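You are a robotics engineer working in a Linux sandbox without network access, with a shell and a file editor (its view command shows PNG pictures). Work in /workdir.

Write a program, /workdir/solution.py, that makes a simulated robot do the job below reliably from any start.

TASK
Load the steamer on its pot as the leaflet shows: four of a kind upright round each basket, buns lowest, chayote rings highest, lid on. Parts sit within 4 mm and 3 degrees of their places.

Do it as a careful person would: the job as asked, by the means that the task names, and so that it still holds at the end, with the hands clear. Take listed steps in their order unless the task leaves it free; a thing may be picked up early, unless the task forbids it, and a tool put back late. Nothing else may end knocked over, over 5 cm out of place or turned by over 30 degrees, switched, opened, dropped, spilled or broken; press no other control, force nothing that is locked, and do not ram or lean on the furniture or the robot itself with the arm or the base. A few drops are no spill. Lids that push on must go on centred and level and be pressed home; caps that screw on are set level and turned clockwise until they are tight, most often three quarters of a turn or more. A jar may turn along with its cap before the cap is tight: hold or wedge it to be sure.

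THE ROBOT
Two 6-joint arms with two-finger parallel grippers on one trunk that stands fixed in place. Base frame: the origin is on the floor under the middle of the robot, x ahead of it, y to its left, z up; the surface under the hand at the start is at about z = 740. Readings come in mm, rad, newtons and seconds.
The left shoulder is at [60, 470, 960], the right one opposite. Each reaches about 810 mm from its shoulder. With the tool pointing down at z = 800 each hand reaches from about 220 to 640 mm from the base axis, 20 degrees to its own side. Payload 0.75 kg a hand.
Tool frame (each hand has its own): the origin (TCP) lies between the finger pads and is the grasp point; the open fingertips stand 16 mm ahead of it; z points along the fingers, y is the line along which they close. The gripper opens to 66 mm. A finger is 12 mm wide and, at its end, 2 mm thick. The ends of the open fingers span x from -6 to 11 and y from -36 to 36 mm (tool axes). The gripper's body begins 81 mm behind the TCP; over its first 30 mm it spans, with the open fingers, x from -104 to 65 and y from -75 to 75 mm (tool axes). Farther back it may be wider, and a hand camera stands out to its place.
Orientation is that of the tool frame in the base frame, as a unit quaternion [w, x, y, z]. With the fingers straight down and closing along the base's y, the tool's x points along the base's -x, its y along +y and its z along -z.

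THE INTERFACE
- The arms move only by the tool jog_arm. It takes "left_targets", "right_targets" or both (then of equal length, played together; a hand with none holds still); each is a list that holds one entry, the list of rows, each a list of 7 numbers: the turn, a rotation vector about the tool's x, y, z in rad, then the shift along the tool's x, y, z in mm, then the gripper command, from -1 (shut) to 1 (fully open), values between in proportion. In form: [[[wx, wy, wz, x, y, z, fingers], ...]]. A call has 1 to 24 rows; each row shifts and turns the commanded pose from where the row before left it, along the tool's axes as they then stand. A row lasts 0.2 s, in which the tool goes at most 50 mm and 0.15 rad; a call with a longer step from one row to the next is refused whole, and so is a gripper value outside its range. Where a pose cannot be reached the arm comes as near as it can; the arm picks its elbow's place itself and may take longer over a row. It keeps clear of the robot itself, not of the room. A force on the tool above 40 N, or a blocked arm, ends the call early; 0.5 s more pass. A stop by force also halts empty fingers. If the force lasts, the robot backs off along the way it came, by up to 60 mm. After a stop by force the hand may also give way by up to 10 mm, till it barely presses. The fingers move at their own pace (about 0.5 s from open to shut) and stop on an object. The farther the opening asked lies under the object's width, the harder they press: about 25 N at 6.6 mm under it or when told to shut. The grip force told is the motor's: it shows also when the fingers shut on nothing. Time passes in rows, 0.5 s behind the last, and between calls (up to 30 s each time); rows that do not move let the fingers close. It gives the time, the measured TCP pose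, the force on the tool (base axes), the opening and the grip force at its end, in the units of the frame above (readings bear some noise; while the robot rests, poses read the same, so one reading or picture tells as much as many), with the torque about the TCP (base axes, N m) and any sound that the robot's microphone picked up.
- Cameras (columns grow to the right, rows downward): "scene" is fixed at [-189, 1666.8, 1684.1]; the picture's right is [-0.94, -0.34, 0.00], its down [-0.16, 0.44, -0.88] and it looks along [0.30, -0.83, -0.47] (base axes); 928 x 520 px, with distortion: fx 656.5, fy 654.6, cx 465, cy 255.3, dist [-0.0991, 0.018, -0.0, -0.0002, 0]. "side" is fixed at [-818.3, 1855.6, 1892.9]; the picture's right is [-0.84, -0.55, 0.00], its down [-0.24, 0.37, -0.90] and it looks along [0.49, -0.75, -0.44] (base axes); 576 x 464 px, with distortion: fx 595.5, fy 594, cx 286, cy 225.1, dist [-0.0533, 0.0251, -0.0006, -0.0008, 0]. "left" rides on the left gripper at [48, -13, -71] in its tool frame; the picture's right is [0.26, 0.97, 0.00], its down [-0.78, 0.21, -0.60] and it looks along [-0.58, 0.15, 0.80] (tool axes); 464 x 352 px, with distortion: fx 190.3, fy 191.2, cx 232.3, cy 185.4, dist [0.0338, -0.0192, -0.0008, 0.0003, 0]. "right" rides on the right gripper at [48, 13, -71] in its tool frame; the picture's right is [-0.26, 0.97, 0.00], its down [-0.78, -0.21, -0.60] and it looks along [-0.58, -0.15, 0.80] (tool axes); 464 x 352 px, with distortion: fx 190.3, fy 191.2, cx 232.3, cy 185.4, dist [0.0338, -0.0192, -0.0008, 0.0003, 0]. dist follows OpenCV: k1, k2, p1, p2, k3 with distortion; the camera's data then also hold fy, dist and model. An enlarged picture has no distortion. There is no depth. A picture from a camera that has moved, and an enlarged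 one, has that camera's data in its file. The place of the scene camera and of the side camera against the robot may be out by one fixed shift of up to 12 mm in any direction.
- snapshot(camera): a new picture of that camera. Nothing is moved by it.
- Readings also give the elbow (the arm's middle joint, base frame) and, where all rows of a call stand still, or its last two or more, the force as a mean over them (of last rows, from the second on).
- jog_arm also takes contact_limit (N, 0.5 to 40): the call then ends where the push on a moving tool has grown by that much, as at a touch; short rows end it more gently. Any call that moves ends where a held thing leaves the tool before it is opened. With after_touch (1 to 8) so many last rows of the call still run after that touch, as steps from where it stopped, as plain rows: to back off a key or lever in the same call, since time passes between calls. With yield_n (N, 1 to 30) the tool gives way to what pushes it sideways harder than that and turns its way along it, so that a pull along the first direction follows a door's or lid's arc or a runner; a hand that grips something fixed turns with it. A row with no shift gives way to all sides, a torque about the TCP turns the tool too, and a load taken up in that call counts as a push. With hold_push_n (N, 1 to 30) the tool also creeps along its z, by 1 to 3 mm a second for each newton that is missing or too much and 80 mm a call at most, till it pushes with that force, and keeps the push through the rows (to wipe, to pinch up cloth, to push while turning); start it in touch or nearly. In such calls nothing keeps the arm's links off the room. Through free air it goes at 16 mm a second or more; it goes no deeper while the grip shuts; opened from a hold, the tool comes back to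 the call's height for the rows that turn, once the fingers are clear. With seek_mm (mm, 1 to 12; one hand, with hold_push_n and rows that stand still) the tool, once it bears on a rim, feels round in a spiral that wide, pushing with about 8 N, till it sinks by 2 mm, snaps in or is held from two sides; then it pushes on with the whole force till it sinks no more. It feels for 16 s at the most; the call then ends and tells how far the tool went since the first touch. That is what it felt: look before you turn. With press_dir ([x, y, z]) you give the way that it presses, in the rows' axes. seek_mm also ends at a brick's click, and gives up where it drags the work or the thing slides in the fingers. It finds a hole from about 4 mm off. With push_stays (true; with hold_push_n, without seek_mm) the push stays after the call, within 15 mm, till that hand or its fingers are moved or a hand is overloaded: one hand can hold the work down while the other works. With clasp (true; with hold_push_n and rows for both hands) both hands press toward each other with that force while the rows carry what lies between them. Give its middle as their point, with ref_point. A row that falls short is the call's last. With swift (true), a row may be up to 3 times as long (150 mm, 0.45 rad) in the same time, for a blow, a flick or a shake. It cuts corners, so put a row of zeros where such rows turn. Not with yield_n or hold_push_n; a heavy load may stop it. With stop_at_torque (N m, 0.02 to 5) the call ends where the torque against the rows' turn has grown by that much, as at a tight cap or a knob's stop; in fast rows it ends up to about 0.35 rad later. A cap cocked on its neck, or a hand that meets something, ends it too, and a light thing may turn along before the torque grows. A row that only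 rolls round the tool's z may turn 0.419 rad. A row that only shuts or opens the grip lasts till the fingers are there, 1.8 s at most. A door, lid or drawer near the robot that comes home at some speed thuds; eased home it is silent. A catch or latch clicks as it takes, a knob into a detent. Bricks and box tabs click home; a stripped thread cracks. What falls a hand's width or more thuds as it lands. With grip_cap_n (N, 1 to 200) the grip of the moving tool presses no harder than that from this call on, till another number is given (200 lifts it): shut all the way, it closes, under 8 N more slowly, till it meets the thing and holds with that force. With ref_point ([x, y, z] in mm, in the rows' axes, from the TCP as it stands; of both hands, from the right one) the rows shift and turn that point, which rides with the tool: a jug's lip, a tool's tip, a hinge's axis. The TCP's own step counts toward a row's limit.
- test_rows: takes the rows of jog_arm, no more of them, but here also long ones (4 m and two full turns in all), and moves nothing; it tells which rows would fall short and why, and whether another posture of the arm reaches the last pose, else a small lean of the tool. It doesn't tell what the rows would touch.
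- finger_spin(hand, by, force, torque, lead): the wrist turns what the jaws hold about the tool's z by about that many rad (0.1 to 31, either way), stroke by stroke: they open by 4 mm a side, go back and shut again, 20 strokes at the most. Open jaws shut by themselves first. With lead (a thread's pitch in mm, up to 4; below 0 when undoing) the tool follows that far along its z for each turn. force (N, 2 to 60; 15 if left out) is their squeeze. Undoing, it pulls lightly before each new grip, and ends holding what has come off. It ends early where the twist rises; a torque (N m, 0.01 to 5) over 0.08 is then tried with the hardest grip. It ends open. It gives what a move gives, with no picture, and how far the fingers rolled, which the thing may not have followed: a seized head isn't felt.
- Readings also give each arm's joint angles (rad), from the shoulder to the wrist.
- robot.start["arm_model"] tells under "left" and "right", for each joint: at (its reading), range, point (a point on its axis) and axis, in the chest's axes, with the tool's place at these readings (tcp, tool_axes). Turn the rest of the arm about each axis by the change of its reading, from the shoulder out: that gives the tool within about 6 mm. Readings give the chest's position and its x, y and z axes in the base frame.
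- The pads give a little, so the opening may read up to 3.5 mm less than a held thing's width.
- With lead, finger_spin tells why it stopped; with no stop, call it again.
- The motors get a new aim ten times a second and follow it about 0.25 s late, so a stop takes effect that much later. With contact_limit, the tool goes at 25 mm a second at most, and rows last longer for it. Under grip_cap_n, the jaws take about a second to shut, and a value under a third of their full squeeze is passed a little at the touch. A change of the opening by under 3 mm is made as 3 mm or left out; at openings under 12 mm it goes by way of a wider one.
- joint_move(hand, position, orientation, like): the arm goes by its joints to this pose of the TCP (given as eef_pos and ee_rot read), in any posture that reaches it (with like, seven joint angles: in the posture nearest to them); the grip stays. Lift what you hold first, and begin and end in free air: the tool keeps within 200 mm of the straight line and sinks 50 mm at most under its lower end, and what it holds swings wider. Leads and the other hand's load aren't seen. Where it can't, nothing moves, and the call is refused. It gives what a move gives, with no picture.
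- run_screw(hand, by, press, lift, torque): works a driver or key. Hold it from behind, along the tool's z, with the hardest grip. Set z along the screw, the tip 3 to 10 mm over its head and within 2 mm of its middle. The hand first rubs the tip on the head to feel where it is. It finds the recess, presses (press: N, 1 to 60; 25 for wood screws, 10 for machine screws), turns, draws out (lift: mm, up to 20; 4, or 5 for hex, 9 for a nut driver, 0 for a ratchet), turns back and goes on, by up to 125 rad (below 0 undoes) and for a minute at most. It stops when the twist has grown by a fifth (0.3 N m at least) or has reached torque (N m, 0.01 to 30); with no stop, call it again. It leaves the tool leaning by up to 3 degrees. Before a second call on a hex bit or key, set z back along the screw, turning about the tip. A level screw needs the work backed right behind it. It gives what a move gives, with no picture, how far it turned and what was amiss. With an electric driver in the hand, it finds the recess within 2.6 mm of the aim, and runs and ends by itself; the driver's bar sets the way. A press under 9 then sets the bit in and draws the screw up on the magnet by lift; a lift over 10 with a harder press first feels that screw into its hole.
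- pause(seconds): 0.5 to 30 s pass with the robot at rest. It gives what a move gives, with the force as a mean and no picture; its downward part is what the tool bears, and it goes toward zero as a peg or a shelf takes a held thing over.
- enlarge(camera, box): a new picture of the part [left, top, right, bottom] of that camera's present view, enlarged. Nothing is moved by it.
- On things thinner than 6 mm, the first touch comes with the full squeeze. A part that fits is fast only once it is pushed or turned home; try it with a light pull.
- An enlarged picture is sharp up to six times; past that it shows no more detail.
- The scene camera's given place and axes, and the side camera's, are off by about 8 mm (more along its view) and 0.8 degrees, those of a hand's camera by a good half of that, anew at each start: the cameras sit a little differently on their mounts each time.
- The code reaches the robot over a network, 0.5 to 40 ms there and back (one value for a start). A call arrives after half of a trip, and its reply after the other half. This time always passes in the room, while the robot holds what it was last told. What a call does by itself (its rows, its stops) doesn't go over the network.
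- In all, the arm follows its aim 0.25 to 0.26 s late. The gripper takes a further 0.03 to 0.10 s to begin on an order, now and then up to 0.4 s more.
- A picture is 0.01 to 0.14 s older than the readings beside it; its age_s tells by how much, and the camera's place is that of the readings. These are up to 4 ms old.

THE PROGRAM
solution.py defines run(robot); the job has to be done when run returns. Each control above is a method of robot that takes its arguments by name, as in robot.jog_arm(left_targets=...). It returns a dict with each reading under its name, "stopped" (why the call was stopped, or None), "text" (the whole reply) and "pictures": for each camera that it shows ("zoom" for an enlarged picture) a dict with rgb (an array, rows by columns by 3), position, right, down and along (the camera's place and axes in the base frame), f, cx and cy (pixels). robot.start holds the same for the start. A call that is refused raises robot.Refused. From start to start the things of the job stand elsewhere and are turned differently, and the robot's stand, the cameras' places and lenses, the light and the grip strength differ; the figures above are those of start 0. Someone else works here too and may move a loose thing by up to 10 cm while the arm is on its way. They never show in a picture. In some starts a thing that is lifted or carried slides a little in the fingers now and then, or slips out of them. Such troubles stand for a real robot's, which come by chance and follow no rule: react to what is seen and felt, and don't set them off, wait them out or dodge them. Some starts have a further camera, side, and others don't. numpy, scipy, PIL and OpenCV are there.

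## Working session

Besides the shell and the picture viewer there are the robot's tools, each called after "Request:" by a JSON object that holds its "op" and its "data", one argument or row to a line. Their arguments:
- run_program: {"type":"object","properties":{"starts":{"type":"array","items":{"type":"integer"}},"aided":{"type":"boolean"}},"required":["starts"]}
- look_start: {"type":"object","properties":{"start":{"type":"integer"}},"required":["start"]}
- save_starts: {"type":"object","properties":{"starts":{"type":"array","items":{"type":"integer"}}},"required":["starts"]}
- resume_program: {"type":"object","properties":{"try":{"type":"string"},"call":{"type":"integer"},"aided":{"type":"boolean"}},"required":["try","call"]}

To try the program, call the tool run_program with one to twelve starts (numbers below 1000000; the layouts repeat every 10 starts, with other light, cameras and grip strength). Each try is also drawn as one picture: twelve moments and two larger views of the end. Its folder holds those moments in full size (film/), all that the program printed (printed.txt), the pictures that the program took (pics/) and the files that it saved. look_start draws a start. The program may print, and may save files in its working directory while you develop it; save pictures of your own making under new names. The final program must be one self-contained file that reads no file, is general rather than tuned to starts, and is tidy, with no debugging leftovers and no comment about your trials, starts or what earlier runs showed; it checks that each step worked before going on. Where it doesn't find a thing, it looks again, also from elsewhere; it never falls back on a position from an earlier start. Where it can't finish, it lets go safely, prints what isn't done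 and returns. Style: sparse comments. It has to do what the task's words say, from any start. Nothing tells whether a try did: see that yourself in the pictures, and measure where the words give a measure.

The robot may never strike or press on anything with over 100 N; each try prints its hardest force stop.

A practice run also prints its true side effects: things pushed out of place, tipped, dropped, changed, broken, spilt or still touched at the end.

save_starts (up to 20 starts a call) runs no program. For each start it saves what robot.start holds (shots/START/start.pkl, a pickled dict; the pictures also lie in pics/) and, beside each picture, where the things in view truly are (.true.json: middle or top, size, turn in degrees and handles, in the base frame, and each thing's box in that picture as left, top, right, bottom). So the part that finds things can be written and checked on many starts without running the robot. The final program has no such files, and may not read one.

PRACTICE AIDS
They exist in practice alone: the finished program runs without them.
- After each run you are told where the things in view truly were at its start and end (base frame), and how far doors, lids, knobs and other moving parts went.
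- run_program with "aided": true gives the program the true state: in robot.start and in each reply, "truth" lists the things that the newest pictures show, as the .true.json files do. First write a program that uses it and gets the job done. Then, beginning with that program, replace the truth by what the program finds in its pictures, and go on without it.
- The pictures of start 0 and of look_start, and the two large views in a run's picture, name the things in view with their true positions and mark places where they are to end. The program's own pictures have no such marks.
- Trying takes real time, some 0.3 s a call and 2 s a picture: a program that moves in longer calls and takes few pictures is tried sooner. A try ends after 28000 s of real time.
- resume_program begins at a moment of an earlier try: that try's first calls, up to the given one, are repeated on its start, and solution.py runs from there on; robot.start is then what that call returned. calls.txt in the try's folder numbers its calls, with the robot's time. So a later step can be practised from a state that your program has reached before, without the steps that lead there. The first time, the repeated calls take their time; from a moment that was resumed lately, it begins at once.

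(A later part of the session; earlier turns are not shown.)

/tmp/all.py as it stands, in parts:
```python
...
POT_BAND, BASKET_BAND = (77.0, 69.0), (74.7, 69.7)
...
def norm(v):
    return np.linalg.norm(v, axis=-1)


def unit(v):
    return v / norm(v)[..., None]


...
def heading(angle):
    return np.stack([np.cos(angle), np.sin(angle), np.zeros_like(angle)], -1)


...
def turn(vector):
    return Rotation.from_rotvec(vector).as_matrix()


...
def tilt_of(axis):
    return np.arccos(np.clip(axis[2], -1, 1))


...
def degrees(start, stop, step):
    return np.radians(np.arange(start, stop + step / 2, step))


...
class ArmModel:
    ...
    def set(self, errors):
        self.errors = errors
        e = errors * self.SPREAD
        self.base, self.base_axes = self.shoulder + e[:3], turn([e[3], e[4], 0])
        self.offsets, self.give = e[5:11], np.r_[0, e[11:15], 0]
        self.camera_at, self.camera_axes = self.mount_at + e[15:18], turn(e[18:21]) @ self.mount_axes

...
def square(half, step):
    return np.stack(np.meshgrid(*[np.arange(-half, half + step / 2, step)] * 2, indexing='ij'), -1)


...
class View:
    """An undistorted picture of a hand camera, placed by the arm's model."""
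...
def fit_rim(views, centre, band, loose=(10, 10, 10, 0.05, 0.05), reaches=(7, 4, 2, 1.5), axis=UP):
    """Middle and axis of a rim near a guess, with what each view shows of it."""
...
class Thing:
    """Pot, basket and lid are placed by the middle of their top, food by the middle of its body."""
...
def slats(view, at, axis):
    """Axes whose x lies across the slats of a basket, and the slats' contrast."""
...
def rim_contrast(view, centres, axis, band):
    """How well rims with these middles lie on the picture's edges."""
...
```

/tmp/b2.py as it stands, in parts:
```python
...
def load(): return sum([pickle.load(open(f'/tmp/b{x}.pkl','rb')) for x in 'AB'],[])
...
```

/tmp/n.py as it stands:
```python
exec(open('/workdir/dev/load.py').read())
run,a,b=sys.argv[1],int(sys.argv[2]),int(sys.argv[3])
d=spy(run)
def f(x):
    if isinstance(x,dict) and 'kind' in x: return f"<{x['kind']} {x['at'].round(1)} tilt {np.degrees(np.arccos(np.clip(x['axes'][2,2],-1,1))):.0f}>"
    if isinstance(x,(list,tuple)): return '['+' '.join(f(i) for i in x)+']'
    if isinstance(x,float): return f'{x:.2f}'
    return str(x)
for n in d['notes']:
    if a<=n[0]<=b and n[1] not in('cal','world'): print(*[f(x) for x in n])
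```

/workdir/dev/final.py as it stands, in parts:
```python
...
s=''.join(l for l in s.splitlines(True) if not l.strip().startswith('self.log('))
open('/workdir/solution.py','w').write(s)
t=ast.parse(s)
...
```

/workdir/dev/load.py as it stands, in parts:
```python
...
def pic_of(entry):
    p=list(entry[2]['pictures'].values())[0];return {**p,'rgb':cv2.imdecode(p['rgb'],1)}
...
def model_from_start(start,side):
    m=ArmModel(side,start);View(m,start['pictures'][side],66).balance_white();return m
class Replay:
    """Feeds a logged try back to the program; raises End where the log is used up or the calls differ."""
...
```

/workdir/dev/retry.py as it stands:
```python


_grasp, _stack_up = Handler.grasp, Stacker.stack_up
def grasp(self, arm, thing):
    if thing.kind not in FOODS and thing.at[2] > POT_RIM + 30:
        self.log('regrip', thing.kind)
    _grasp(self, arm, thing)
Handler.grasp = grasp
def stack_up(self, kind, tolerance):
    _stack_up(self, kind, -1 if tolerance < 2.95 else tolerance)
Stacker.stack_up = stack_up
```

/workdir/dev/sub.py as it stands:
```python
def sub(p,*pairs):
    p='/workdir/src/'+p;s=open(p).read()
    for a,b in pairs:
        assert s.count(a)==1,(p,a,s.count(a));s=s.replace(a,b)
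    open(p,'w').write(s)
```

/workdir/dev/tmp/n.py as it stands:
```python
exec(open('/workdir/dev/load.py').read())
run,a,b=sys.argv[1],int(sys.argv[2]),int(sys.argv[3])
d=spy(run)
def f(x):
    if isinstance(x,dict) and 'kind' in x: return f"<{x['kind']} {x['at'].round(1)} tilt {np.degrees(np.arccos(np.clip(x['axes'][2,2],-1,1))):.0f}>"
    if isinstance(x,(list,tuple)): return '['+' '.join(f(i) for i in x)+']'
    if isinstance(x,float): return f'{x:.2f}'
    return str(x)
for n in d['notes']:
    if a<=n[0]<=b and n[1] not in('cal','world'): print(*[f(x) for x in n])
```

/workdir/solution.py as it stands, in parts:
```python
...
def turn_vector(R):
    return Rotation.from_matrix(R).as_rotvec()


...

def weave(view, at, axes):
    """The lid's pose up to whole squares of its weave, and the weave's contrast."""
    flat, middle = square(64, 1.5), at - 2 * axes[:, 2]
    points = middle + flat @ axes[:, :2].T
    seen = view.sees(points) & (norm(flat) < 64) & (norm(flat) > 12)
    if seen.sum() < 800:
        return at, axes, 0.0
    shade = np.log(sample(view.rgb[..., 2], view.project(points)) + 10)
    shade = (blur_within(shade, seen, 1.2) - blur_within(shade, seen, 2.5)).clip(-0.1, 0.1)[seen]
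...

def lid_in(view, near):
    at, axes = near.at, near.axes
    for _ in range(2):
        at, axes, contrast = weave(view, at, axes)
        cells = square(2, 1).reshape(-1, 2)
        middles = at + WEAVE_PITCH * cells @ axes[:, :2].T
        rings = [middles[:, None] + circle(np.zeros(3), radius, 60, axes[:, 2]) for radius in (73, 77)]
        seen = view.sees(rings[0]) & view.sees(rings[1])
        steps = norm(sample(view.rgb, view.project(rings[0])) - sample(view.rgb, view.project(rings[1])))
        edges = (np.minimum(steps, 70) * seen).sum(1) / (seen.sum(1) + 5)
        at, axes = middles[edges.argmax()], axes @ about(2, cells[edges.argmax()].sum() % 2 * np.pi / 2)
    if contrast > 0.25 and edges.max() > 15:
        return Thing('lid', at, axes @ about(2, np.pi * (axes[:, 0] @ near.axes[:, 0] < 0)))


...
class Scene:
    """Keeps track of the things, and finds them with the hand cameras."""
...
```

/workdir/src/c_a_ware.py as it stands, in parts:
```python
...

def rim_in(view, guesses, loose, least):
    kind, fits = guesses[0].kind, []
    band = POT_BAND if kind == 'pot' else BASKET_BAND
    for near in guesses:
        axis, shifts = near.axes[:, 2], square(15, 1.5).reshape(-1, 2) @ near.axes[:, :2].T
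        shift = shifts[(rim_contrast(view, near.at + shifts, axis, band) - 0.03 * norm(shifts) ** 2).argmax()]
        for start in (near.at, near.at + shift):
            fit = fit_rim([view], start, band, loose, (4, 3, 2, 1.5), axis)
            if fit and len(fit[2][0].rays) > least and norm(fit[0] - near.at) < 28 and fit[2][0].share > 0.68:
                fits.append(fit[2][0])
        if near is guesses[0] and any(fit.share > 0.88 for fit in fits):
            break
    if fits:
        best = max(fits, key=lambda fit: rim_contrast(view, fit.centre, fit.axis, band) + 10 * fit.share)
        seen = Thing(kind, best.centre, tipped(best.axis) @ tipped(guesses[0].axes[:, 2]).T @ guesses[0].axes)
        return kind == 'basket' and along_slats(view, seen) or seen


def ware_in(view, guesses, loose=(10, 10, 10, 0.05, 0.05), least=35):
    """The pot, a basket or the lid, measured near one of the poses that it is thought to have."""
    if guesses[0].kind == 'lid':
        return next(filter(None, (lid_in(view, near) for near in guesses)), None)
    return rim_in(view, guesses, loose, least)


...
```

View /workdir/v/a.png

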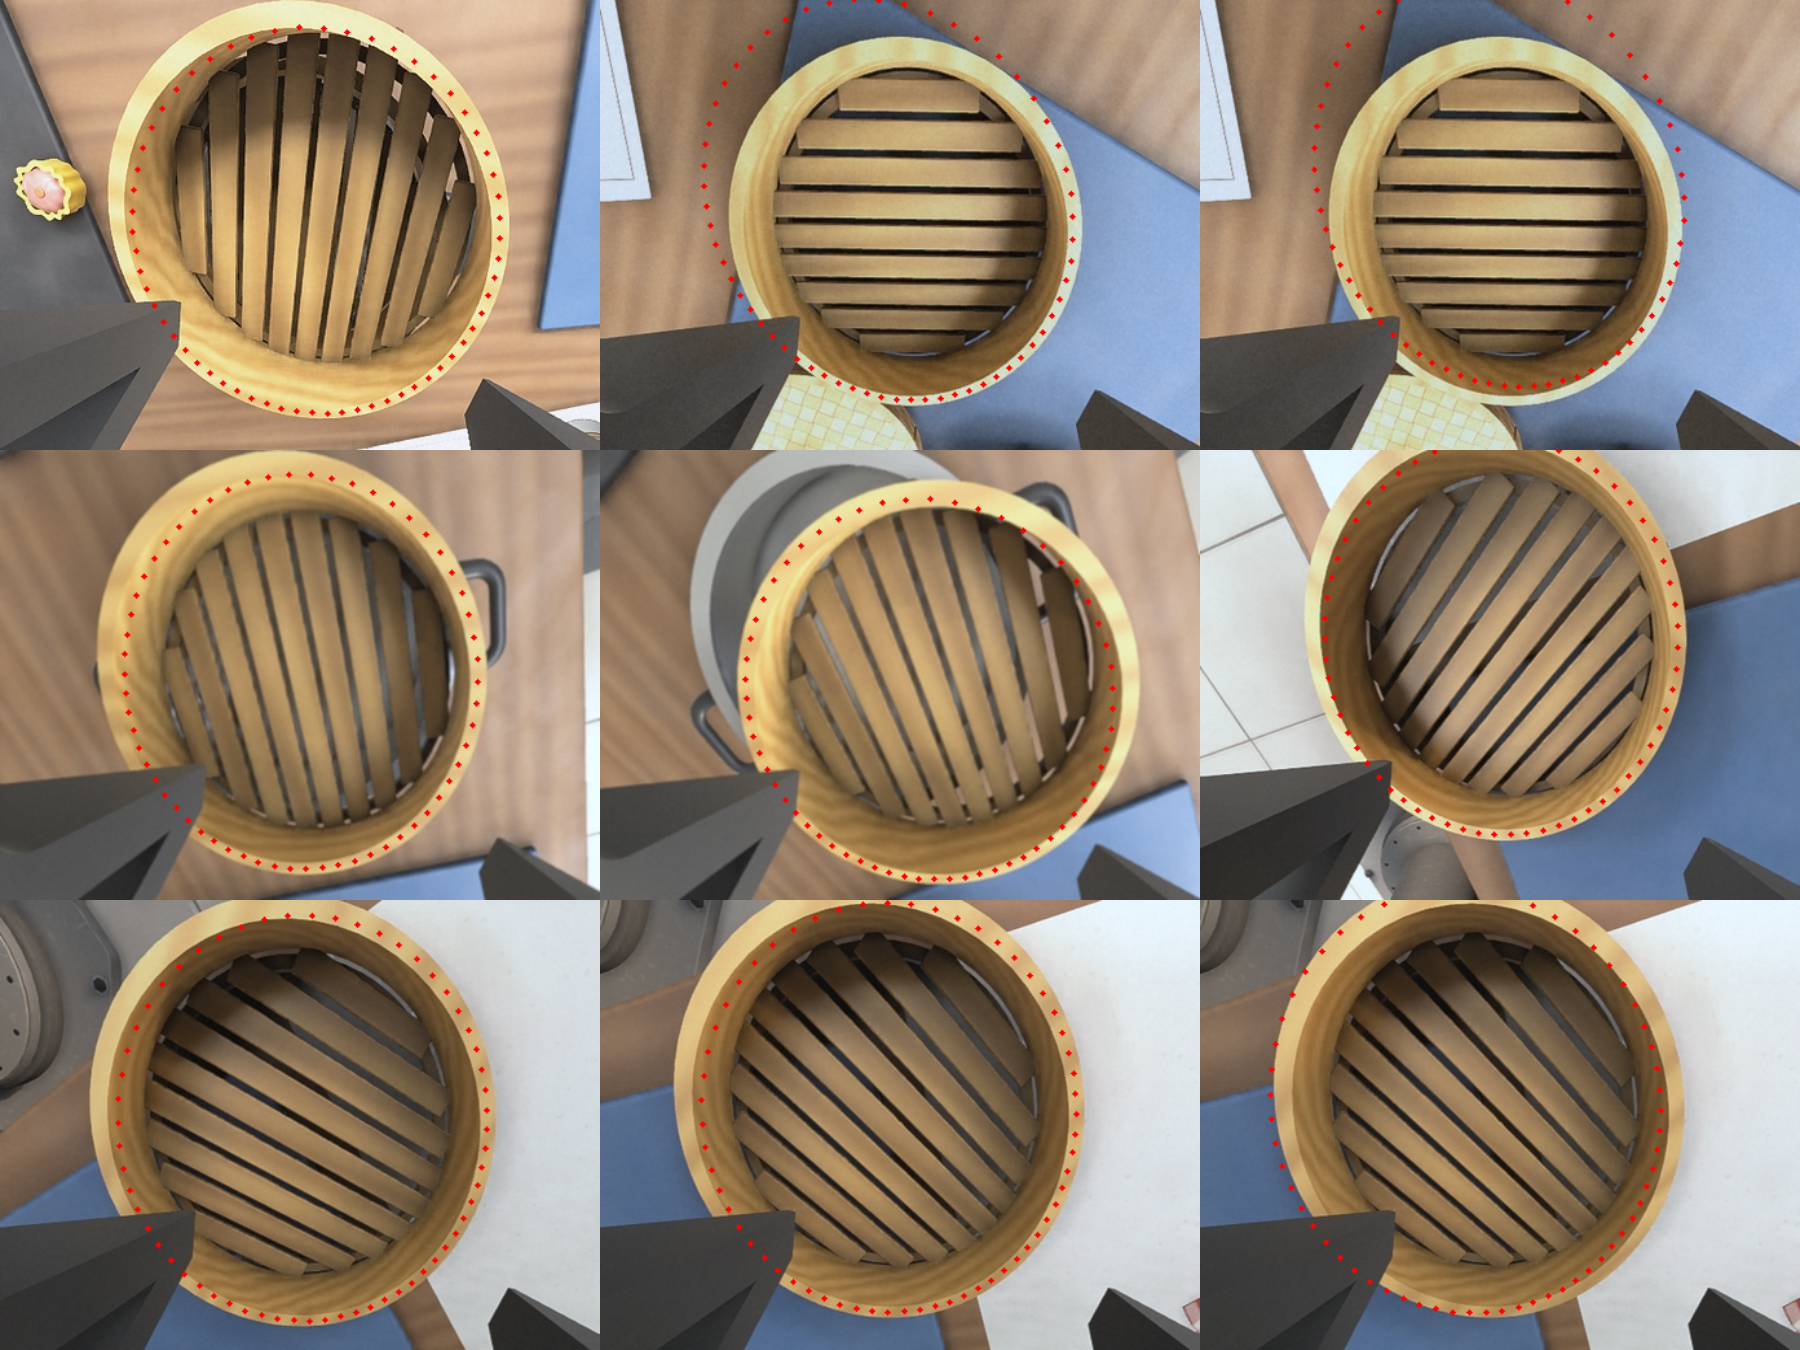

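```bash
cd /workdir && cat > /tmp/w5.py <<'EOF'
exec(open('/workdir/dev/load.py').read())
C=[c for i in range(6) for c in pickle.load(open(f'/tmp/ware_{i}.pkl','rb'))]
def vw(c):
    side=c['entry'][1]['camera']
    m=model_from_start(c['start'],side);m.set(c['err'])
    return View(m,pic_of(c['entry']),c['w'])
seenk=set();out=[]
for c in C:
    if c['thing']['kind']=='basket' and c['what']=='exam' and (c['run'],c['n']) not in seenk:
        seenk.add((c['run'],c['n']))
        v=vw(c);t=Thing(**c['thing'])
        f=fit_rim([v],t.at,BASKET_BAND,(10,10,10,.05,.05),(4,3,2,1.5),t.axes[:,2])
        s=f[2][0] if f else None
        out.append((c['run'],c['n'],s.share if s else 0,len(s.rays) if s else 0,float(rim_contrast(v,s.centre,s.axis,BASKET_BAND)) if s else 0,float(slats(v,s.centre,s.axis)[1]) if s else 0,np.degrees(t.tilt)))
out.sort(key=lambda o:o[2])
for o in out[:30]: print(o[0],o[1],np.round(o[2:],3))
print(np.percentile([o[2] for o in out],[10,25,50,75]),len(out))
print(np.percentile([o[4] for o in out],[1,10,25,50,75]),np.percentile([o[5] for o in out],[1,10,25,50,75])*100)
EOF
python3 /tmp/w5.py
```

```text
025_start157 121 [ 0.63 69.   52.34  0.17  6.84]
025_start157 97 [ 0.71 75.   48.35  0.19 19.85]
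033_start179 620 [ 0.72 78.   56.88  0.27 16.44]
025_start155 139 [ 0.73 72.   45.7   0.26 13.21]
025_start152 317 [ 0.73 73.   47.85  0.12 13.09]
025_start154 132 [ 0.74 81.   51.25  0.18  1.39]
025_start154 152 [ 0.79 76.   44.75  0.18 16.3 ]
033_start179 628 [ 0.79 76.   56.8   0.27 15.73]
033_start179 610 [ 0.81 75.   52.52  0.24 16.85]
032_start179 303 [ 0.89 95.   53.29  0.21  0.76]
033_start186 105 [ 0.9  96.   56.35  0.27  0.27]
032_start186 104 [ 0.91 97.   56.69  0.27  0.22]
029_start177 76 [  0.92 101.    56.99   0.33   0.28]
025_start159 267 [ 0.95 93.   52.45  0.2  19.34]
033_start198 105 [ 0.95 99.   52.37  0.2   0.23]
032_start196 949 [  0.95 101.    52.26   0.19   0.08]
025_start156 162 [  0.95 102.    57.14   0.38   0.27]
025_start157 281 [  0.95 102.    55.74   0.27   0.21]
022_start116 437 [  0.95 103.    55.72   0.32   0.41]
025_start158 241 [  0.95 105.    59.16   0.31   0.21]
023_start126 403 [  0.95 106.    56.97   0.35   0.32]
033_start195 119 [  0.95 107.    60.41   0.29   0.19]
025_start159 114 [ 0.96 89.   57.74  0.27  0.83]
025_start152 72 [ 0.96 98.   61.17  0.29  0.09]
025_start157 72 [ 0.96 98.   57.58  0.29  0.41]
033_start197 688 [  0.96 102.    55.69   0.16   0.5 ]
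025_start157 302 [  0.96 106.    54.5    0.29   0.26]
025_start159 96 [ 0.97 88.   60.07  0.3   0.06]
025_start150 77 [ 0.97 93.   59.93  0.33  0.29]
025_start152 240 [ 0.97 96.   60.01  0.31  0.31]
[0.95 0.98 0.99 1.  ] 197
[45.66 53.72 55.77 58.5  60.28] [13.23 16.76 19.63 26.86 29.81]
```

```bash
cd /workdir && cat > /tmp/w6.py <<'EOF'
exec(open('/workdir/dev/load.py').read())
C=[c for i in range(6) for c in pickle.load(open(f'/tmp/ware_{i}.pkl','rb'))]
def vw(c):
    side=c['entry'][1]['camera']
    m=model_from_start(c['start'],side);m.set(c['err'])
    return View(m,pic_of(c['entry']),c['w'])
seenk=set()
def desc(f): return 'none' if not f else '%.2f/%.0f/%.0f'%(f[2][0].share,np.degrees(tilt_of(f[1])),f[0][2])
for c in C:
    if c['thing']['kind']=='basket' and c['what']=='exam' and (c['run'],c['n']) not in seenk:
        seenk.add((c['run'],c['n']))
        v=vw(c);t=Thing(**c['thing']);L=(10,10,10,.05,.05)
        f=fit_rim([v],t.at,BASKET_BAND,L,(4,3,2,1.5),t.axes[:,2])
        if f[2][0].share<0.88:
            print(c['run'],c['n'],desc(f),c['true'] and (c['true']['tilt'],c['true']['foot_top_z']))
            for R in ((8,6,4,2,1.5),(12,9,6,4,2,1.5),(16,12,8,5,3,1.5)):
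                t0=time.time();g=fit_rim([v],f[0],BASKET_BAND,L,R,f[1]);print('   ',R,desc(g),round(time.time()-t0,2))
            print('   tilts',[desc(fit_rim([v],f[0],BASKET_BAND,L,(6,4,2,1.5),turn(0.17*heading(a))@f[1])) for a in degrees(0,300,60)])
            print('   nearer',[desc(fit_rim([v],f[0]+d*unit(v.at-f[0]),BASKET_BAND,L,(6,4,2,1.5),f[1])) for d in (-8,4,8,12)])
EOF
python3 /tmp/w6.py
```

```text
025_start152 317 0.73/13/962 (16, [877.0, 988.0])
    (8, 6, 4, 2, 1.5) 0.96/16/959 0.01
    (12, 9, 6, 4, 2, 1.5) 0.96/16/959 0.02
    (16, 12, 8, 5, 3, 1.5) 0.96/16/959 0.02
   tilts ['0.96/16/959', '0.70/14/952', '0.96/16/959', '0.96/16/959', '0.96/16/959', '0.57/13/952']
   nearer ['0.96/16/959', '0.66/16/962', '0.73/13/962', '0.73/13/962']
025_start154 132 0.74/1/905 (6, [845.0, 924.0])
    (8, 6, 4, 2, 1.5) 0.56/11/911 0.02
    (12, 9, 6, 4, 2, 1.5) 0.55/12/911 0.03
    (16, 12, 8, 5, 3, 1.5) 0.48/24/935 0.03
   tilts ['0.72/2/905', '0.68/2/905', '0.67/6/904', '0.55/11/911', '0.60/7/901', '0.71/1/905']
   nearer ['0.55/7/901', '0.95/7/913', '0.96/7/913', '0.95/7/913']
025_start154 152 0.79/17/905 (16, [829.0, 940.0])
    (8, 6, 4, 2, 1.5) 0.98/16/911 0.01
    (12, 9, 6, 4, 2, 1.5) 0.98/16/911 0.02
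    (16, 12, 8, 5, 3, 1.5) 0.98/16/911 0.02
   tilts ['0.70/20/902', '0.75/17/905', '0.98/16/911', '0.98/16/911', '0.62/19/910', '0.97/16/911']
   nearer ['0.77/17/905', '0.98/16/911', '0.98/16/911', '0.98/16/911']
025_start155 139 0.73/11/825 (0, [750.0, 806.0])
    (8, 6, 4, 2, 1.5) 0.56/16/819 0.02
    (12, 9, 6, 4, 2, 1.5) 0.53/16/818 0.03
    (16, 12, 8, 5, 3, 1.5) 0.98/0/806 0.02
   tilts ['0.68/12/825', '0.58/19/819', '0.51/16/818', '0.57/16/820', '0.75/15/835', '0.67/15/834']
   nearer ['0.53/16/819', '0.72/12/825', '0.73/15/835', '0.72/16/836']
025_start157 97 0.71/20/857 (9, [792.0, 878.0])
    (8, 6, 4, 2, 1.5) 0.50/12/852 0.02
    (12, 9, 6, 4, 2, 1.5) 0.93/9/862 0.02
    (16, 12, 8, 5, 3, 1.5) 0.93/9/862 0.02
   tilts ['0.64/29/850', '0.62/28/849', '0.68/20/857', '0.93/9/862', '0.63/11/861', '0.50/28/852']
   nearer ['0.54/21/851', '0.70/20/857', '0.93/9/862', '0.93/9/862']
025_start157 121 0.63/8/859 (0, [810.0, 866.0])
    (8, 6, 4, 2, 1.5) 0.99/0/866 0.02
    (12, 9, 6, 4, 2, 1.5) 0.99/0/866 0.02
    (16, 12, 8, 5, 3, 1.5) 0.99/0/866 0.02
   tilts ['0.60/6/862', '0.99/0/866', '0.99/0/866', '0.64/8/859', '0.68/7/859', '0.68/7/859']
   nearer ['0.68/7/859', '0.99/0/866', '0.99/0/866', '0.99/0/866']
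033_start179 610 0.81/16/796 (6, [738.0, 811.0])
    (8, 6, 4, 2, 1.5) 0.57/13/793 0.02
    (12, 9, 6, 4, 2, 1.5) 0.81/16/796 0.02
    (16, 12, 8, 5, 3, 1.5) 0.81/16/796 0.02
   tilts ['0.81/16/796', '0.68/5/798', '0.81/16/796', '0.75/17/795', '0.81/16/796', '0.81/16/796']
   nearer ['0.81/16/796', '0.81/16/796', '0.81/16/796', '0.81/16/796']
033_start179 620 0.72/16/797 (6, [738.0, 811.0])
    (8, 6, 4, 2, 1.5) 0.63/7/801 0.02
    (12, 9, 6, 4, 2, 1.5) 0.99/6/801 0.02
    (16, 12, 8, 5, 3, 1.5) 0.58/29/796 0.03
   tilts ['0.74/16/797', '0.74/16/797', '0.47/25/798', '0.57/21/790', '0.56/21/790', '0.72/15/797']
   nearer ['0.58/21/790', '0.99/6/801', '0.99/6/801', '0.99/6/801']
033_start179 628 0.79/16/796 (6, [738.0, 811.0])
    (8, 6, 4, 2, 1.5) 0.57/6/801 0.02
    (12, 9, 6, 4, 2, 1.5) 0.99/6/801 0.02
    (16, 12, 8, 5, 3, 1.5) 0.99/6/801 0.02
   tilts ['0.80/15/797', '0.80/15/797', '0.52/23/797', '0.60/22/790', '0.58/22/790', '0.80/16/796']
   nearer ['0.61/22/790', '0.99/6/801', '0.99/6/801', '0.99/6/801']
```

```bash
cd /workdir && cp src/c_a_ware.py /tmp/c_a_old.py && cat > /tmp/e2.py <<'EOF'
exec(open('dev/sub.py').read())
sub('c_a_ware.py',("""    for near in guesses:
        axis, shifts = near.axes[:, 2], square(15, 1.5).reshape(-1, 2) @ near.axes[:, :2].T
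        shift = shifts[(rim_contrast(view, near.at + shifts, axis, band) - 0.03 * norm(shifts) ** 2).argmax()]
        for start in (near.at, near.at + shift):
            fit = fit_rim([view], start, band, loose, (4, 3, 2, 1.5), axis)
            if fit and len(fit[2][0].rays) > least and norm(fit[0] - near.at) < 28 and fit[2][0].share > 0.68:
                fits.append(fit[2][0])
        if near is guesses[0] and any(fit.share > 0.88 for fit in fits):
            break
""","""
    def fit_from(start, axis, reaches, near, share):
        fit = fit_rim([view], start, band, loose, reaches, axis)
        if fit and len(fit[2][0].rays) > least and norm(fit[0] - near.at) < 28 and fit[2][0].share > share:
            fits.append(fit[2][0])

    for near in guesses:
        axis, shifts = near.axes[:, 2], square(15, 1.5).reshape(-1, 2) @ near.axes[:, :2].T
        shift = shifts[(rim_contrast(view, near.at + shifts, axis, band) - 0.03 * norm(shifts) ** 2).argmax()]
        for start in (near.at, near.at + shift):
            fit_from(start, axis, (4, 3, 2, 1.5), near, 0.68)
        if near is guesses[0] and any(fit.share > 0.88 for fit in fits):
            break
    if all(fit.share <= 0.88 for fit in fits):
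        # A fit that covers only part of the rim may have slid onto the inner wall.
        starts = [(guesses[0].at, guesses[0].axes[:, 2])] + [(fit.centre, fit.axis) for fit in fits[:2]]
        for (at, axis), nearer, wide in itertools.product(starts, (0, 7), ((6,), (14, 10, 7))):
            fit_from(at + nearer * unit(view.at - at), axis, (*wide, 4, 2, 1.5), guesses[0], 0.88)
"""))
EOF
python3 /tmp/e2.py; cat > /tmp/w7.py <<'EOF'
exec(open('/workdir/dev/load.py').read())
C=[c for i in range(6) for c in pickle.load(open(f'/tmp/ware_{i}.pkl','rb'))]
def vw(c):
    side=c['entry'][1]['camera']
    m=model_from_start(c['start'],side);m.set(c['err'])
    return View(m,pic_of(c['entry']),c['w'])
new=rim_in
src=open('/tmp/c_a_old.py').read();exec(src[src.index('def rim_in'):src.index('def ware_in')]);old=rim_in
seenk=set();rng=np.random.default_rng(0)
from collections import Counter
res=Counter();T=Counter();L=(10,10,10,.05,.05)
for c in C[int(sys.argv[1])::1]:
    if c['thing']['kind']=='basket' and c['what']=='exam' and (c['run'],c['n']) not in seenk:
        seenk.add((c['run'],c['n']))
        v=vw(c);t=Thing(**c['thing'])
        g=new(v,[t],L,35)
        f=fit_rim([v],g.at,BASKET_BAND,L,(2,1.5),g.axes[:,2])
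        if norm(g.at-t.at)>4 or f[2][0].share<.88: print(c['run'],c['n'],t.at,g.at,round(np.degrees(t.tilt)),round(np.degrees(g.tilt)),round(f[2][0].share,2))
        for k in range(2):
            p=Thing('basket',g.at+rng.normal(0,1,3)*[6,6,6],turn(rng.normal(0,0.09,3))@g.axes)
            for name,fn in(('old',old),('new',new)):
                t0=time.time();r=fn(v,[p],L,35);T[name]+=time.time()-t0
                res[name,'none' if not r else 'ok' if norm(r.at-g.at)<2 and norm(r.axes[:,2]-g.axes[:,2])<0.03 else 'wrong']+=1
print(res,T)
EOF
python3 /tmp/w7.py 0
```

```text
025_start152 317 [504.01 100.97 961.66] [504.73  95.69 958.84] 13 16 0.96
025_start154 132 [480.73 140.65 904.85] [478.6  137.19 912.51] 1 7 0.95
025_start154 152 [477.7  134.26 904.47] [477.98 131.96 910.8 ] 16 16 0.98
025_start155 139 [567.39 273.87 826.6 ] [555.6  278.97 806.32] 13 0 0.98
025_start157 97 [382.12 102.77 856.87] [382.99 103.81 862.24] 20 9 0.93
025_start157 121 [365.8  126.67 859.81] [360.68 128.86 865.57] 7 0 0.99
033_start179 610 [355.07 472.35 796.13] [354.64 471.94 795.96] 17 16 0.81
033_start179 620 [358.7  476.59 796.4 ] [353.99 470.65 800.89] 16 6 0.99
033_start179 628 [357.56 476.95 796.46] [354.13 470.86 801.05] 16 6 0.99
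Counter({('new', 'ok'): 364, ('old', 'ok'): 248, ('old', 'wrong'): 76, ('old', 'none'): 70, ('new', 'none'): 19, ('new', 'wrong'): 11}) Counter({'new': 61.244673013687134, 'old': 38.43265104293823})
```

```bash
cd /workdir && cat > /tmp/r1.py <<'EOF'
exec(open('/workdir/dev/load.py').read())
new_rim,new_lid=rim_in,lid_in
new_weave=weave
src=open('/workdir/solution.py').read()
exec(src[src.index('def rim_in'):src.index('def ware_in')]);old_rim=rim_in
exec(src[src.index('def weave'):src.index('def lid_in')]);old_weave=weave
exec(open('/workdir/dev/retry.py').read())
Scene.log=lambda *a:None
import inspect
def cmp(a,b,tag):
    who=inspect.stack()[3].function+'/'+inspect.stack()[4].function
    if bool(a)!=bool(b): print(R.n,tag,who,'old',a and a.at,'new',b and b.at,flush=True)
    elif a:
        d,s=norm(a.at-b.at),np.degrees(norm(turn_vector(a.axes@b.axes.T)))
        if d>0.5 or s>0.5: print(R.n,tag,who,a.at,b.at-a.at,round(s,1),flush=True)
def rim_in(*a):
    o=old_rim(*a);cmp(o,new_rim(*a),'rim');return o
def lid_in(*a):
    global weave
    weave=new_weave;n=new_lid(*a);weave=old_weave;o=new_lid(*a);cmp(o,n,'lid');return o
for r in sys.argv[1:]:
    R=Replay(r);print('==',r,flush=True)
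    try: run(R)
    except Replay.End as e: print('end',e,len(R.d['log']))
EOF
(OMP_NUM_THREADS=1 python3 /tmp/r1.py 033_start186 033_start196 033_start199 > /tmp/r1a.txt 2>&1 &) ; (OMP_NUM_THREADS=1 python3 /tmp/r1.py 033_start191 033_start197 033_start198 > /tmp/r1b.txt 2>&1 &) ; python3 /tmp/n.py 033_start198 160 185; sed -n 168,178p runs/033_start198/calls.txt | cut -c1-200;  python3 /tmp/n.py 033_start197 270 320
```

```text
160 hover right <bun [ 409.9 -323.7  762.6] tilt 0> <bun [ 410.8 -323.2  762.8] tilt 0>
164 down [ 1.24  0.45 -0.04]
165 shut bun 29.40
169 hand <bun [ 395.  -110.3  805.3] tilt 1> <bun [ 394.3 -110.3  804.7] tilt 1> [0.73 0.14 0.59]
170 T 170 the right arm was stopped in row 5 (right hand): the held thing left the tool; the command
174 T 174 in recovery the right arm was stopped in row 3 (right hand): the held thing left the tool; the command
178 examine right <bun [ 346.4 -355.4  762.6] tilt 0> <bun [ 345.3 -355.3  763.6] tilt 0>
179 aside right <bun [ 345.3 -355.3  763.6] tilt 0> [ 397.31 -111.83  740.  ] 7.72 [0. 0. 0.]
181 hover right <bun [ 345.3 -355.3  763.6] tilt 0> <bun [ 344.8 -355.2  763.6] tilt 0>
183 down [ 0.35  0.4  -1.46]
184 shut bun 28.30
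168 299.4 s jog_arm
169 299.4 s snapshot
170 301.6 s jog_arm
171 303.1 s pause
172 304.3 s joint_move
173 305.1 s jog_arm
174 306.3 s jog_arm
175 307.8 s pause
176 308.8 s joint_move
177 313.1 s jog_arm
178 313.1 s enlarge
270 hand <bun [ 287.6 -188.3  813.6] tilt 131> <bun [ 287.4 -188.   813. ] tilt 131> [-0.38  0.03  0.67]
277 examine right <bun [ 286.8 -188.1  764.8] tilt 0> <bun [ 285.7 -188.3  763. ] tilt 135>
279 examine right <bun [ 285.7 -188.3  763. ] tilt 135> <bun [ 286.1 -188.5  763.8] tilt 135>
280 aside right <bun [ 286.1 -188.5  763.8] tilt 135> [343.28 -60.61 750.  ] -9.59 [ 55.   -40.    39.56]
283 hover right <bun [ 286.1 -188.5  763.8] tilt 135> None
283 T 283 a bun is not where it was
287 examine right <bun [ 286.1 -188.5  763.8] tilt 135> <bun [ 285.5 -188.   762.8] tilt 135>
290 examine right <bun [ 285.5 -188.   762.8] tilt 135> <bun [ 286.2 -188.3  763.7] tilt 135>
291 aside right <bun [ 286.2 -188.3  763.7] tilt 135> [343.28 -60.61 750.  ] -9.68 [ 55.   -40.    39.56]
294 hover right <bun [ 286.2 -188.3  763.7] tilt 135> None
294 T 294 a bun is not where it was
296 examine right <bun [ 286.2 -188.3  763.7] tilt 135> <bun [ 285.8 -188.5  762.6] tilt 135>
298 examine right <bun [ 285.8 -188.5  762.6] tilt 135> <bun [ 286.2 -188.6  763.1] tilt 135>
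299 aside right <bun [ 286.2 -188.6  763.1] tilt 135> [343.28 -60.61 750.  ] -10.38 [ 55.   -40.    39.56]
302 hover right <bun [ 286.2 -188.6  763.1] tilt 135> None
302 T 302 a bun is not where it was
309 examine right <bun [ 286.2 -188.6  763.1] tilt 135> <bun [ 285.6 -188.1  762. ] tilt 135>
312 examine right <bun [ 285.6 -188.1  762. ] tilt 135> <bun [ 286.5 -188.2  763.5] tilt 135>
313 aside right <bun [ 286.5 -188.2  763.5] tilt 135> [343.28 -60.61 750.  ] -8.72 [ 55.   -40.    39.56]
316 hover right <bun [ 286.5 -188.2  763.5] tilt 135> <bun [ 285.8 -187.2  763.6] tilt 135>
```

```bash
cd /workdir && cat src/e_arm.py
```

```text
# ---------------------------------------------------------------- room and paths

@dataclass
class Post:
    """An upright cylinder with its top at top[2]; hollow down to floor if it has a bore."""
    top: np.ndarray
    radius: float
    bore: float = 0.0
    floor: float = 0.0


def corner_gap(beside, above):
    return np.where((beside > 0) & (above > 0), np.hypot(beside, above), np.maximum(beside, above))


def clearance(points, posts, ground=TABLE):
    """Least distance to the posts and the ground, over the last axis of points but one."""
    x, y, z = points[..., 0], points[..., 1], points[..., 2]
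    least = (z - ground).min(-1)
    for post in posts:
        r = np.hypot(x - post.top[0], y - post.top[1])
        gap = corner_gap(np.maximum(r - post.radius, post.bore - r) if post.bore else r - post.radius, z - post.top[2])
        if post.bore:
            gap = np.minimum(gap, np.where(r < post.radius, z - post.floor, np.inf))
        least = np.minimum(least, gap.min(-1))
    return least


def carried(p, R, points):
    return p[..., None, :] + points @ np.swapaxes(R, -1, -2)


def gap_between(body, other):
    return norm(body[..., ::4, None, :] - other[::4]).min((-1, -2))


def hidden_share(points, eye, body):
    """Share of the points that a body hides from an eye."""
    ways, offsets = unit(eye[..., None, :] - points), body[..., None, ::2, :] - points[:, None]
    along = apply(offsets, ways).clip(0)
    return (((offsets ** 2).sum(-1) - along ** 2).min(-1) < 25 ** 2).mean(-1)


def raised(q, height, back, swing=0.0):
    """A posture with the wrist at this height over the shoulder, drawn back and aside, the hand turned as before."""
    _, R, _, wrist = chain(q)
    height = min(height, 340)
    reach = min(max(norm(wrist[:2]) - back, 250), np.sqrt(585 ** 2 - height ** 2))
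    new = solve_chain(reach * heading(q[0] + swing) + height * UP + HAND * R[:, 2], R)
    new[5] = q[5] + wrap(new[5] - q[5])
    return new.clip(JOINT_LOW, JOINT_HIGH)


def polyline(corners, count):
    corners = np.array(corners)
    steps = np.linspace(0, len(corners) - 1, count * (len(corners) - 1) + 1)
    return np.stack([np.interp(steps, np.arange(len(corners)), column) for column in corners.T], -1)


# ---------------------------------------------------------------- arms

@dataclass
class Grip:
    """The hand's pose in the axes of the thing it holds; several poses along a first axis."""
    p: np.ndarray
    R: np.ndarray

    def __getitem__(self, which):
        return Grip(self.p[which], self.R[which])

    @property
    def point(self):
        """The thing's place in tool axes."""
        return -self.p @ self.R

    def hand(self, at, axes):
        return at + apply(axes, self.p), axes @ self.R


class Arm:
    """Moves one hand to true poses, making up for sag and friction in its joints."""

    def __init__(self, robot, side):
        self.robot, self.side = robot, side
        self.model = ArmModel(side, robot.start)
        self.shoulder = SHOULDER[side]
        self.fingers = 1.0
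        self.mate = self.held = self.grip = self.origin = None
        self.load = np.zeros((0, 3))
        self.note(robot.start)
        self.aim, self.rows = None, 0
        self.view_of(robot.start['pictures'][side]).balance_white()

    def note(self, reply):
        signs = np.array([-1, 1, 1, -1, 1, -1]) if self.side == 'left' else 1
        q = np.array(reply[self.side + '_joint angles'])[[0, 1, 3, 4, 5, 6]] * signs
        p = chain(q)[0]
        slopes = (chain(q + 1e-4 * np.eye(6))[0] - p).T / 1e-4
        miss = reply[self.side + '_eef_pos'] - self.shoulder - p
        self.q = q + slopes.T @ np.linalg.solve(slopes @ slopes.T + 200 ** 2 * np.eye(3), miss)
        self.width = reply[self.side + '_gripper_width']
        self.reply = reply

    def pose(self):
        return self.model.pose(self.q)

    def hold(self, thing):
        """Notes where a thing sits in the hand."""
        p, R = self.pose()
        self.held, self.grip = thing, Grip((p - thing.at) @ thing.axes, thing.axes.T @ R)
        self.load = (thing.hull() - p) @ R

    def let_go(self):
        self.held, self.load = None, np.zeros((0, 3))

    def holding(self):
        """The held thing, brought up to date with the hand's pose."""
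        p, R = self.pose()
        self.held.at, self.held.axes = p + R @ self.grip.point, R @ self.grip.R.T
        return self.held

    def deck_gap(self, q):
        """Distance of the hand from the robot's deck, which the arms' feet make wider and higher."""
        p, R = chain(q)[:2]
        fingers, housing = gripper_points(56)
        points = carried(p + self.shoulder, R, np.concatenate([fingers[::11], housing]))
        foot = np.abs(points[..., 1]) > 370
        return corner_gap(points[..., 0] - 172 - 25 * foot, points[..., 2] - 833 - 35 * foot).min(-1)

    def reaches(self, p, R, margin=0.0):
        q = self.model.joints(p, R)
        return (joint_margin(q) > margin) & (p[..., 0].min() > 400 or self.deck_gap(q) > 14)

    def lags(self, q):
        """How far the aim has to lead the joints to move them down and to move them up."""
        t = gravity_torques(q)
        sag = (np.array([0, 1, 0, 0, 0, 0]) + np.array([0, 2.8, 3.2, 11, 8, 0]) * t) / 1000
        band = (np.array([5, 3.2, 7.5, 2, 2, 5]) + np.array([0, 1.3, 0, 0, 0, 0]) * np.abs(t)) / 1000
        return -sag - band, -sag + band

    def reset_aim(self):
        """Gives the arm a known aim where it stands; jogs only ever add to the last one."""
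        self.aim = self.q + np.mean(self.lags(self.q), 0)
        self.aim, self.rows = self.aim.clip(JOINT_LOW - 0.1, JOINT_HIGH + 0.085), 0
        p, R = chain(self.aim)[:2]
        x, y, z, w = Rotation.from_matrix(R).as_quat().tolist()
        self.note(self.robot.joint_move(hand=self.side, position=(p + self.shoulder).tolist(), orientation=[w, x, y, z],
                                        like=list(self.reply[self.side + '_joint angles'])))

    def jog(self, aims, **options):
        rows, last = [], self.aim
        for aim in np.clip(aims, JOINT_LOW - 0.15, JOINT_HIGH + 0.088):
            parts = 1
            while True:
                p, R = chain(np.linspace(last, aim, parts + 1))[:2]
                back = np.swapaxes(R[:-1], 1, 2)
                turns, shifts = turn_vector(back @ R[1:]), apply(back, np.diff(p, axis=0))
                if norm(turns).max() < 0.147 and norm(shifts).max() < 49:
                    break
                parts += 1
            rows += np.c_[turns, shifts, np.full(parts, self.fingers)].tolist()
            last = aim
        self.aim, self.rows = None, self.rows + len(rows)
        for i in range(0, len(rows), 24):
            self.note(self.robot.jog_arm(**{self.side + '_targets': [rows[i:i + 24]]}, **options))
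            if self.reply['stopped'] or 'out of reach' in self.reply['text']:
                raise Halt(f'the {self.side} arm was {self.reply["stopped"] or "out of reach"}')
        self.aim = last

    def follow(self, path):
        """Takes the joints through path, a row for each of its points."""
        if self.aim is None:
            self.reset_aim()
        low, high = self.lags(np.vstack([self.q, path]))
        play = np.clip((self.aim - self.q - low[0]) / (high[0] - low[0]), 0, 1)
        aims = []
        for i, step in enumerate(np.diff(np.vstack([self.q, path]), axis=0), 1):
            play = np.clip(play + step / 0.005, 0, 1)
            aims.append(path[i - 1] + low[i] + play * (high[i] - low[i]))
        self.jog(aims + aims[-1:])

    def glide(self, q, speed):
        """Follows close-set postures with a gentle start and stop; speed is a share of the fastest."""
        p, R = chain(q)[:2]
        turns = norm(turn_vector(np.swapaxes(R[:-1], 1, 2) @ R[1:]))
        costs = np.max([norm(np.diff(p, axis=0)) / 42, turns / 0.125, np.abs(np.diff(q, axis=0)).max(1) / 0.16], 0)
        clock = np.r_[0, np.cumsum(costs / speed + 1e-9)]
        pieces = int(np.ceil(clock[-1] / 19))
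        count = int(np.ceil(clock[-1] / pieces)) + 2
        steps = np.minimum(np.minimum(np.arange(1, count + 1), np.arange(count, 0, -1)) / 3, 1)
        for piece in range(pieces):
            times = (piece + np.cumsum(steps) / steps.sum()) * clock[-1] / pieces
            self.follow(np.stack([np.interp(times, clock, joint) for joint in q.T], -1))

    def line(self, p, R, speed=0.3):
        p0, R0 = self.pose()
        share = np.linspace(0, 1, 21)[1:, None]
        q = np.vstack([self.q, self.model.joints(p0 + share * (p - p0), R0 @ turn(share * turn_vector(R0.T @ R)))])
        if joint_margin(q[1:]).min() < -0.16 or np.abs(np.diff(q, axis=0)).max() > 0.6:
            raise Trouble(f'the {self.side} arm cannot follow its path')
        self.glide(q, speed)

    def settle(self, goal, point, across=1.2, below=1.5, above=1.5, tries=8, axes=None):
        """Nudges elbow and wrist, which stick least, until a point of the hand is at the goal.

        With axes, the hand is also turned to their yaw.
        """
        last, stuck, gain = np.zeros(3), 0, 1.0
        for attempt in range(tries + 1):
            p, R = self.model.pose(self.q + np.vstack([np.zeros(6), 1e-4 * np.eye(6)]))
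            spins = np.zeros(7) if axes is None else 70 * turn_vector(R @ axes.T)[:, 2]
            misses = np.c_[goal - p - R @ point, -spins]
            miss, slack = misses[0, :3], 1 + 0.06 * attempt
            gain *= 0.6 if miss @ last < -0.5 * last @ last - 1 else 1
            last, stuck = miss, (stuck + 1) * (miss[2] < -above and abs(miss[2] - last[2]) < 0.25)
            there = -above * slack < miss[2] < below * slack and max(norm(miss[:2]), abs(spins[0])) < across * slack
            touching = miss[2] < -above and self.reply[self.side + '_ft_force'][2] > 6
            if there or touching or stuck > 2 or attempt == tries:
                return miss
            rows, joints = ([0, 1], [3, 4]) if -0.7 * above < miss[2] < 0.7 * below else ([0, 1, 2], [2, 3, 4])
            if axes is not None:
                rows, joints = rows + [3], joints + [5]
            slopes, step = (misses[0] - misses[1:]).T / 1e-4, np.zeros(6)
            step[joints] = np.linalg.lstsq(slopes[np.ix_(rows, joints)], 0.7 * misses[0, rows], rcond=0.05)[0]
            low, high = self.lags(self.q)
            lead = self.aim - self.q
            play = np.where(step > 0, np.maximum(high - lead, 0), np.minimum(low - lead, 0))
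            step += 0.5 * play * (np.abs(step) > 1e-3)
            if attempt == 0:
                step[:2] = (np.clip(lead, 0.75 * low + 0.25 * high, 0.25 * low + 0.75 * high) - lead)[:2]
            self.jog([self.aim + gain * step / 2, self.aim + gain * step])

    def rise(self, height, speed=0.45):
        """Takes the fingertips straight up; at the end of the arm's reach the hand leans about them."""
        p, R = self.pose()
        leans = degrees(0, 35, 0.5)
        leant = turn(leans[:, None] * heading(bearing(p - self.shoulder) - np.pi / 2)) @ R
        tips = p + R @ FINGERTIP + np.linspace(0, height, 21)[1:, None, None] * UP
        q = self.model.joints(tips - leant @ FINGERTIP, leant)
        chosen = (np.minimum(joint_margin(q), -0.09) - 0.2 * leans).argmax(1)
        self.glide(np.vstack([self.q, q[np.arange(len(q)), chosen]]), speed)

    def lower(self, p, R, point, across=1.2, below=1.5, above=1.5):
        """Comes down to a pose, easing a point of the hand the last bit; gives that point's miss."""
        self.line(p + 6 * UP, R)
        return self.settle(p + R @ point, point, across, below, above)

    def forearm(self, q):
        """Points along the forearm's underside."""
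        _, _, elbow, wrist = chain(q)
        return self.shoulder - 35 * UP + np.stack([wrist + share * (elbow - wrist) for share in (0.2, 0.4, 0.6)], -2)

    def body(self, p, R, width=None):
        """Points on the hand, its load and the forearm."""
        fingers, housing = gripper_points(self.width if width is None else width)
        hand = carried(p, R, np.concatenate([fingers[::2], housing, self.load]))
        return np.concatenate([hand, self.forearm(self.model.joints(p, R))], -2)

    def gap_to_mate(self, p, R):
        return gap_between(self.body(p, R), self.mate.body(*self.mate.pose()))

    def travel(self, p, R, posts, speed=1.0):
        """Goes to a pose, over or round the posts and the other hand."""
        if self.rows > 150:
            self.reset_aim()
        ends = np.array([self.q, self.model.joints(p, R)])
        if joint_margin(ends[1]) < -0.12:
            raise Trouble(f'the {self.side} arm cannot reach {p.round()}')
        heights = chain(ends)[3][:, 2]
        routes = [ends]
        for rise, back in sorted(itertools.product((0, 40, 80, 130, 190, 260), (0, 70, 160)), key=sum):
            routes.append([ends[0], *(raised(end, heights.max() + rise, back) for end in ends), ends[1]])
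        for rise, back in itertools.product((0, 80, 190), (70, 160)):
            drawn = [raised(end, height, back) for end, height in zip(ends, heights)]
            high = [raised(end, heights.max() + rise, back) for end in ends]
            routes.append([ends[0], drawn[0], *high, drawn[1], ends[1]])
        for rise, *swings in itertools.product((0, 80), (-0.1, 0.1), (-0.1, 0.1)):
            high = [raised(end, heights.max() + rise, 0, swing) for end, swing in zip(ends, swings)]
            routes.append([ends[0], *high, ends[1]])
        best = (-np.inf, None)
        for route in routes:
            path = polyline(route, 20)
            poses = self.model.pose(path)
            gaps = np.min([clearance(self.body(*poses), posts), self.deck_gap(path), self.gap_to_mate(*poses) - 25], 0)
            gone = np.r_[0, np.cumsum(norm(np.diff(poses[0], axis=0)))]
            wanted = np.minimum(25, np.minimum(gaps[0] + 0.1 * gone, gaps[-1] + 0.1 * (gone[-1] - gone)) - 2)
            best = max(best, ((gaps - wanted).min(), path), key=lambda found: found[0])
            if best[0] >= 0:
                break
        if best[0] < -8:
            raise Trouble(f'the {self.side} arm finds no free way')
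        self.glide(best[1], speed)

    def preset_fingers(self, width):
        """Sets the opening that the fingers take up during the next move."""
        self.fingers = float(np.clip(width / 33 - 1, -1, 1))

    def set_fingers(self, width, force=None):
        if self.aim is None:
            self.reset_aim()
        self.preset_fingers(width)
        self.jog([self.aim], **({'grip_cap_n': force} if force else {}))

    def view_of(self, picture):
        return View(self.model, picture, self.width)

    def look(self):
        return self.view_of(self.robot.snapshot(camera=self.side)['pictures'][self.side])

    def look_closely(self, points):
        """An enlarged picture of the part of the view that holds the points."""
        at, axes = self.model.camera(self.q)
        local = (points - at) @ axes
        pixels = local[:, :2] / np.maximum(local[:, 2:], 1.0) * self.model.lens[0] + self.model.lens[1:]
        size = np.array(self.robot.start['pictures'][self.side]['rgb'].shape[1::-1])
        low, high = pixels.min(0).clip(0, size), pixels.max(0).clip(0, size)
        half = size / 2 * np.clip(((high - low) / size).max(), 0.22, 1)
        middle = np.clip((low + high) / 2, half, size - half)
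        reply = self.robot.enlarge(camera=self.side, box=[int(edge) for edge in np.r_[middle - half, middle + half]])
        return self.view_of(reply['pictures']['zoom'])

    def viewpoints(self, target, distances, leans, posts):
        """Free poses that show the target above the fingers, with the camera's place in each."""
        spin, lean, distance = grid(degrees(-180, 165, 15), leans, distances)
        R = tool_axes(bearing(target - self.shoulder) + spin, lean)
        eye = target - distance[:, None] * (R @ LINE_OF_SIGHT)
        p = eye - R @ self.model.camera_at
        good = self.reaches(p, R, 0.05) & (p[:, 0] > 215) & (self.model.joints(p, R)[:, 4] < 1.85)
        p, R, eye = p[good], R[good], eye[good]
        free = clearance(self.body(p, R), posts) > 30
        return p[free], R[free], eye[free]

    def effort(self, p, R):
        return norm((self.model.joints(p, R) - self.q) * [2, 2, 1.5, 1, 1, 0.6])
```

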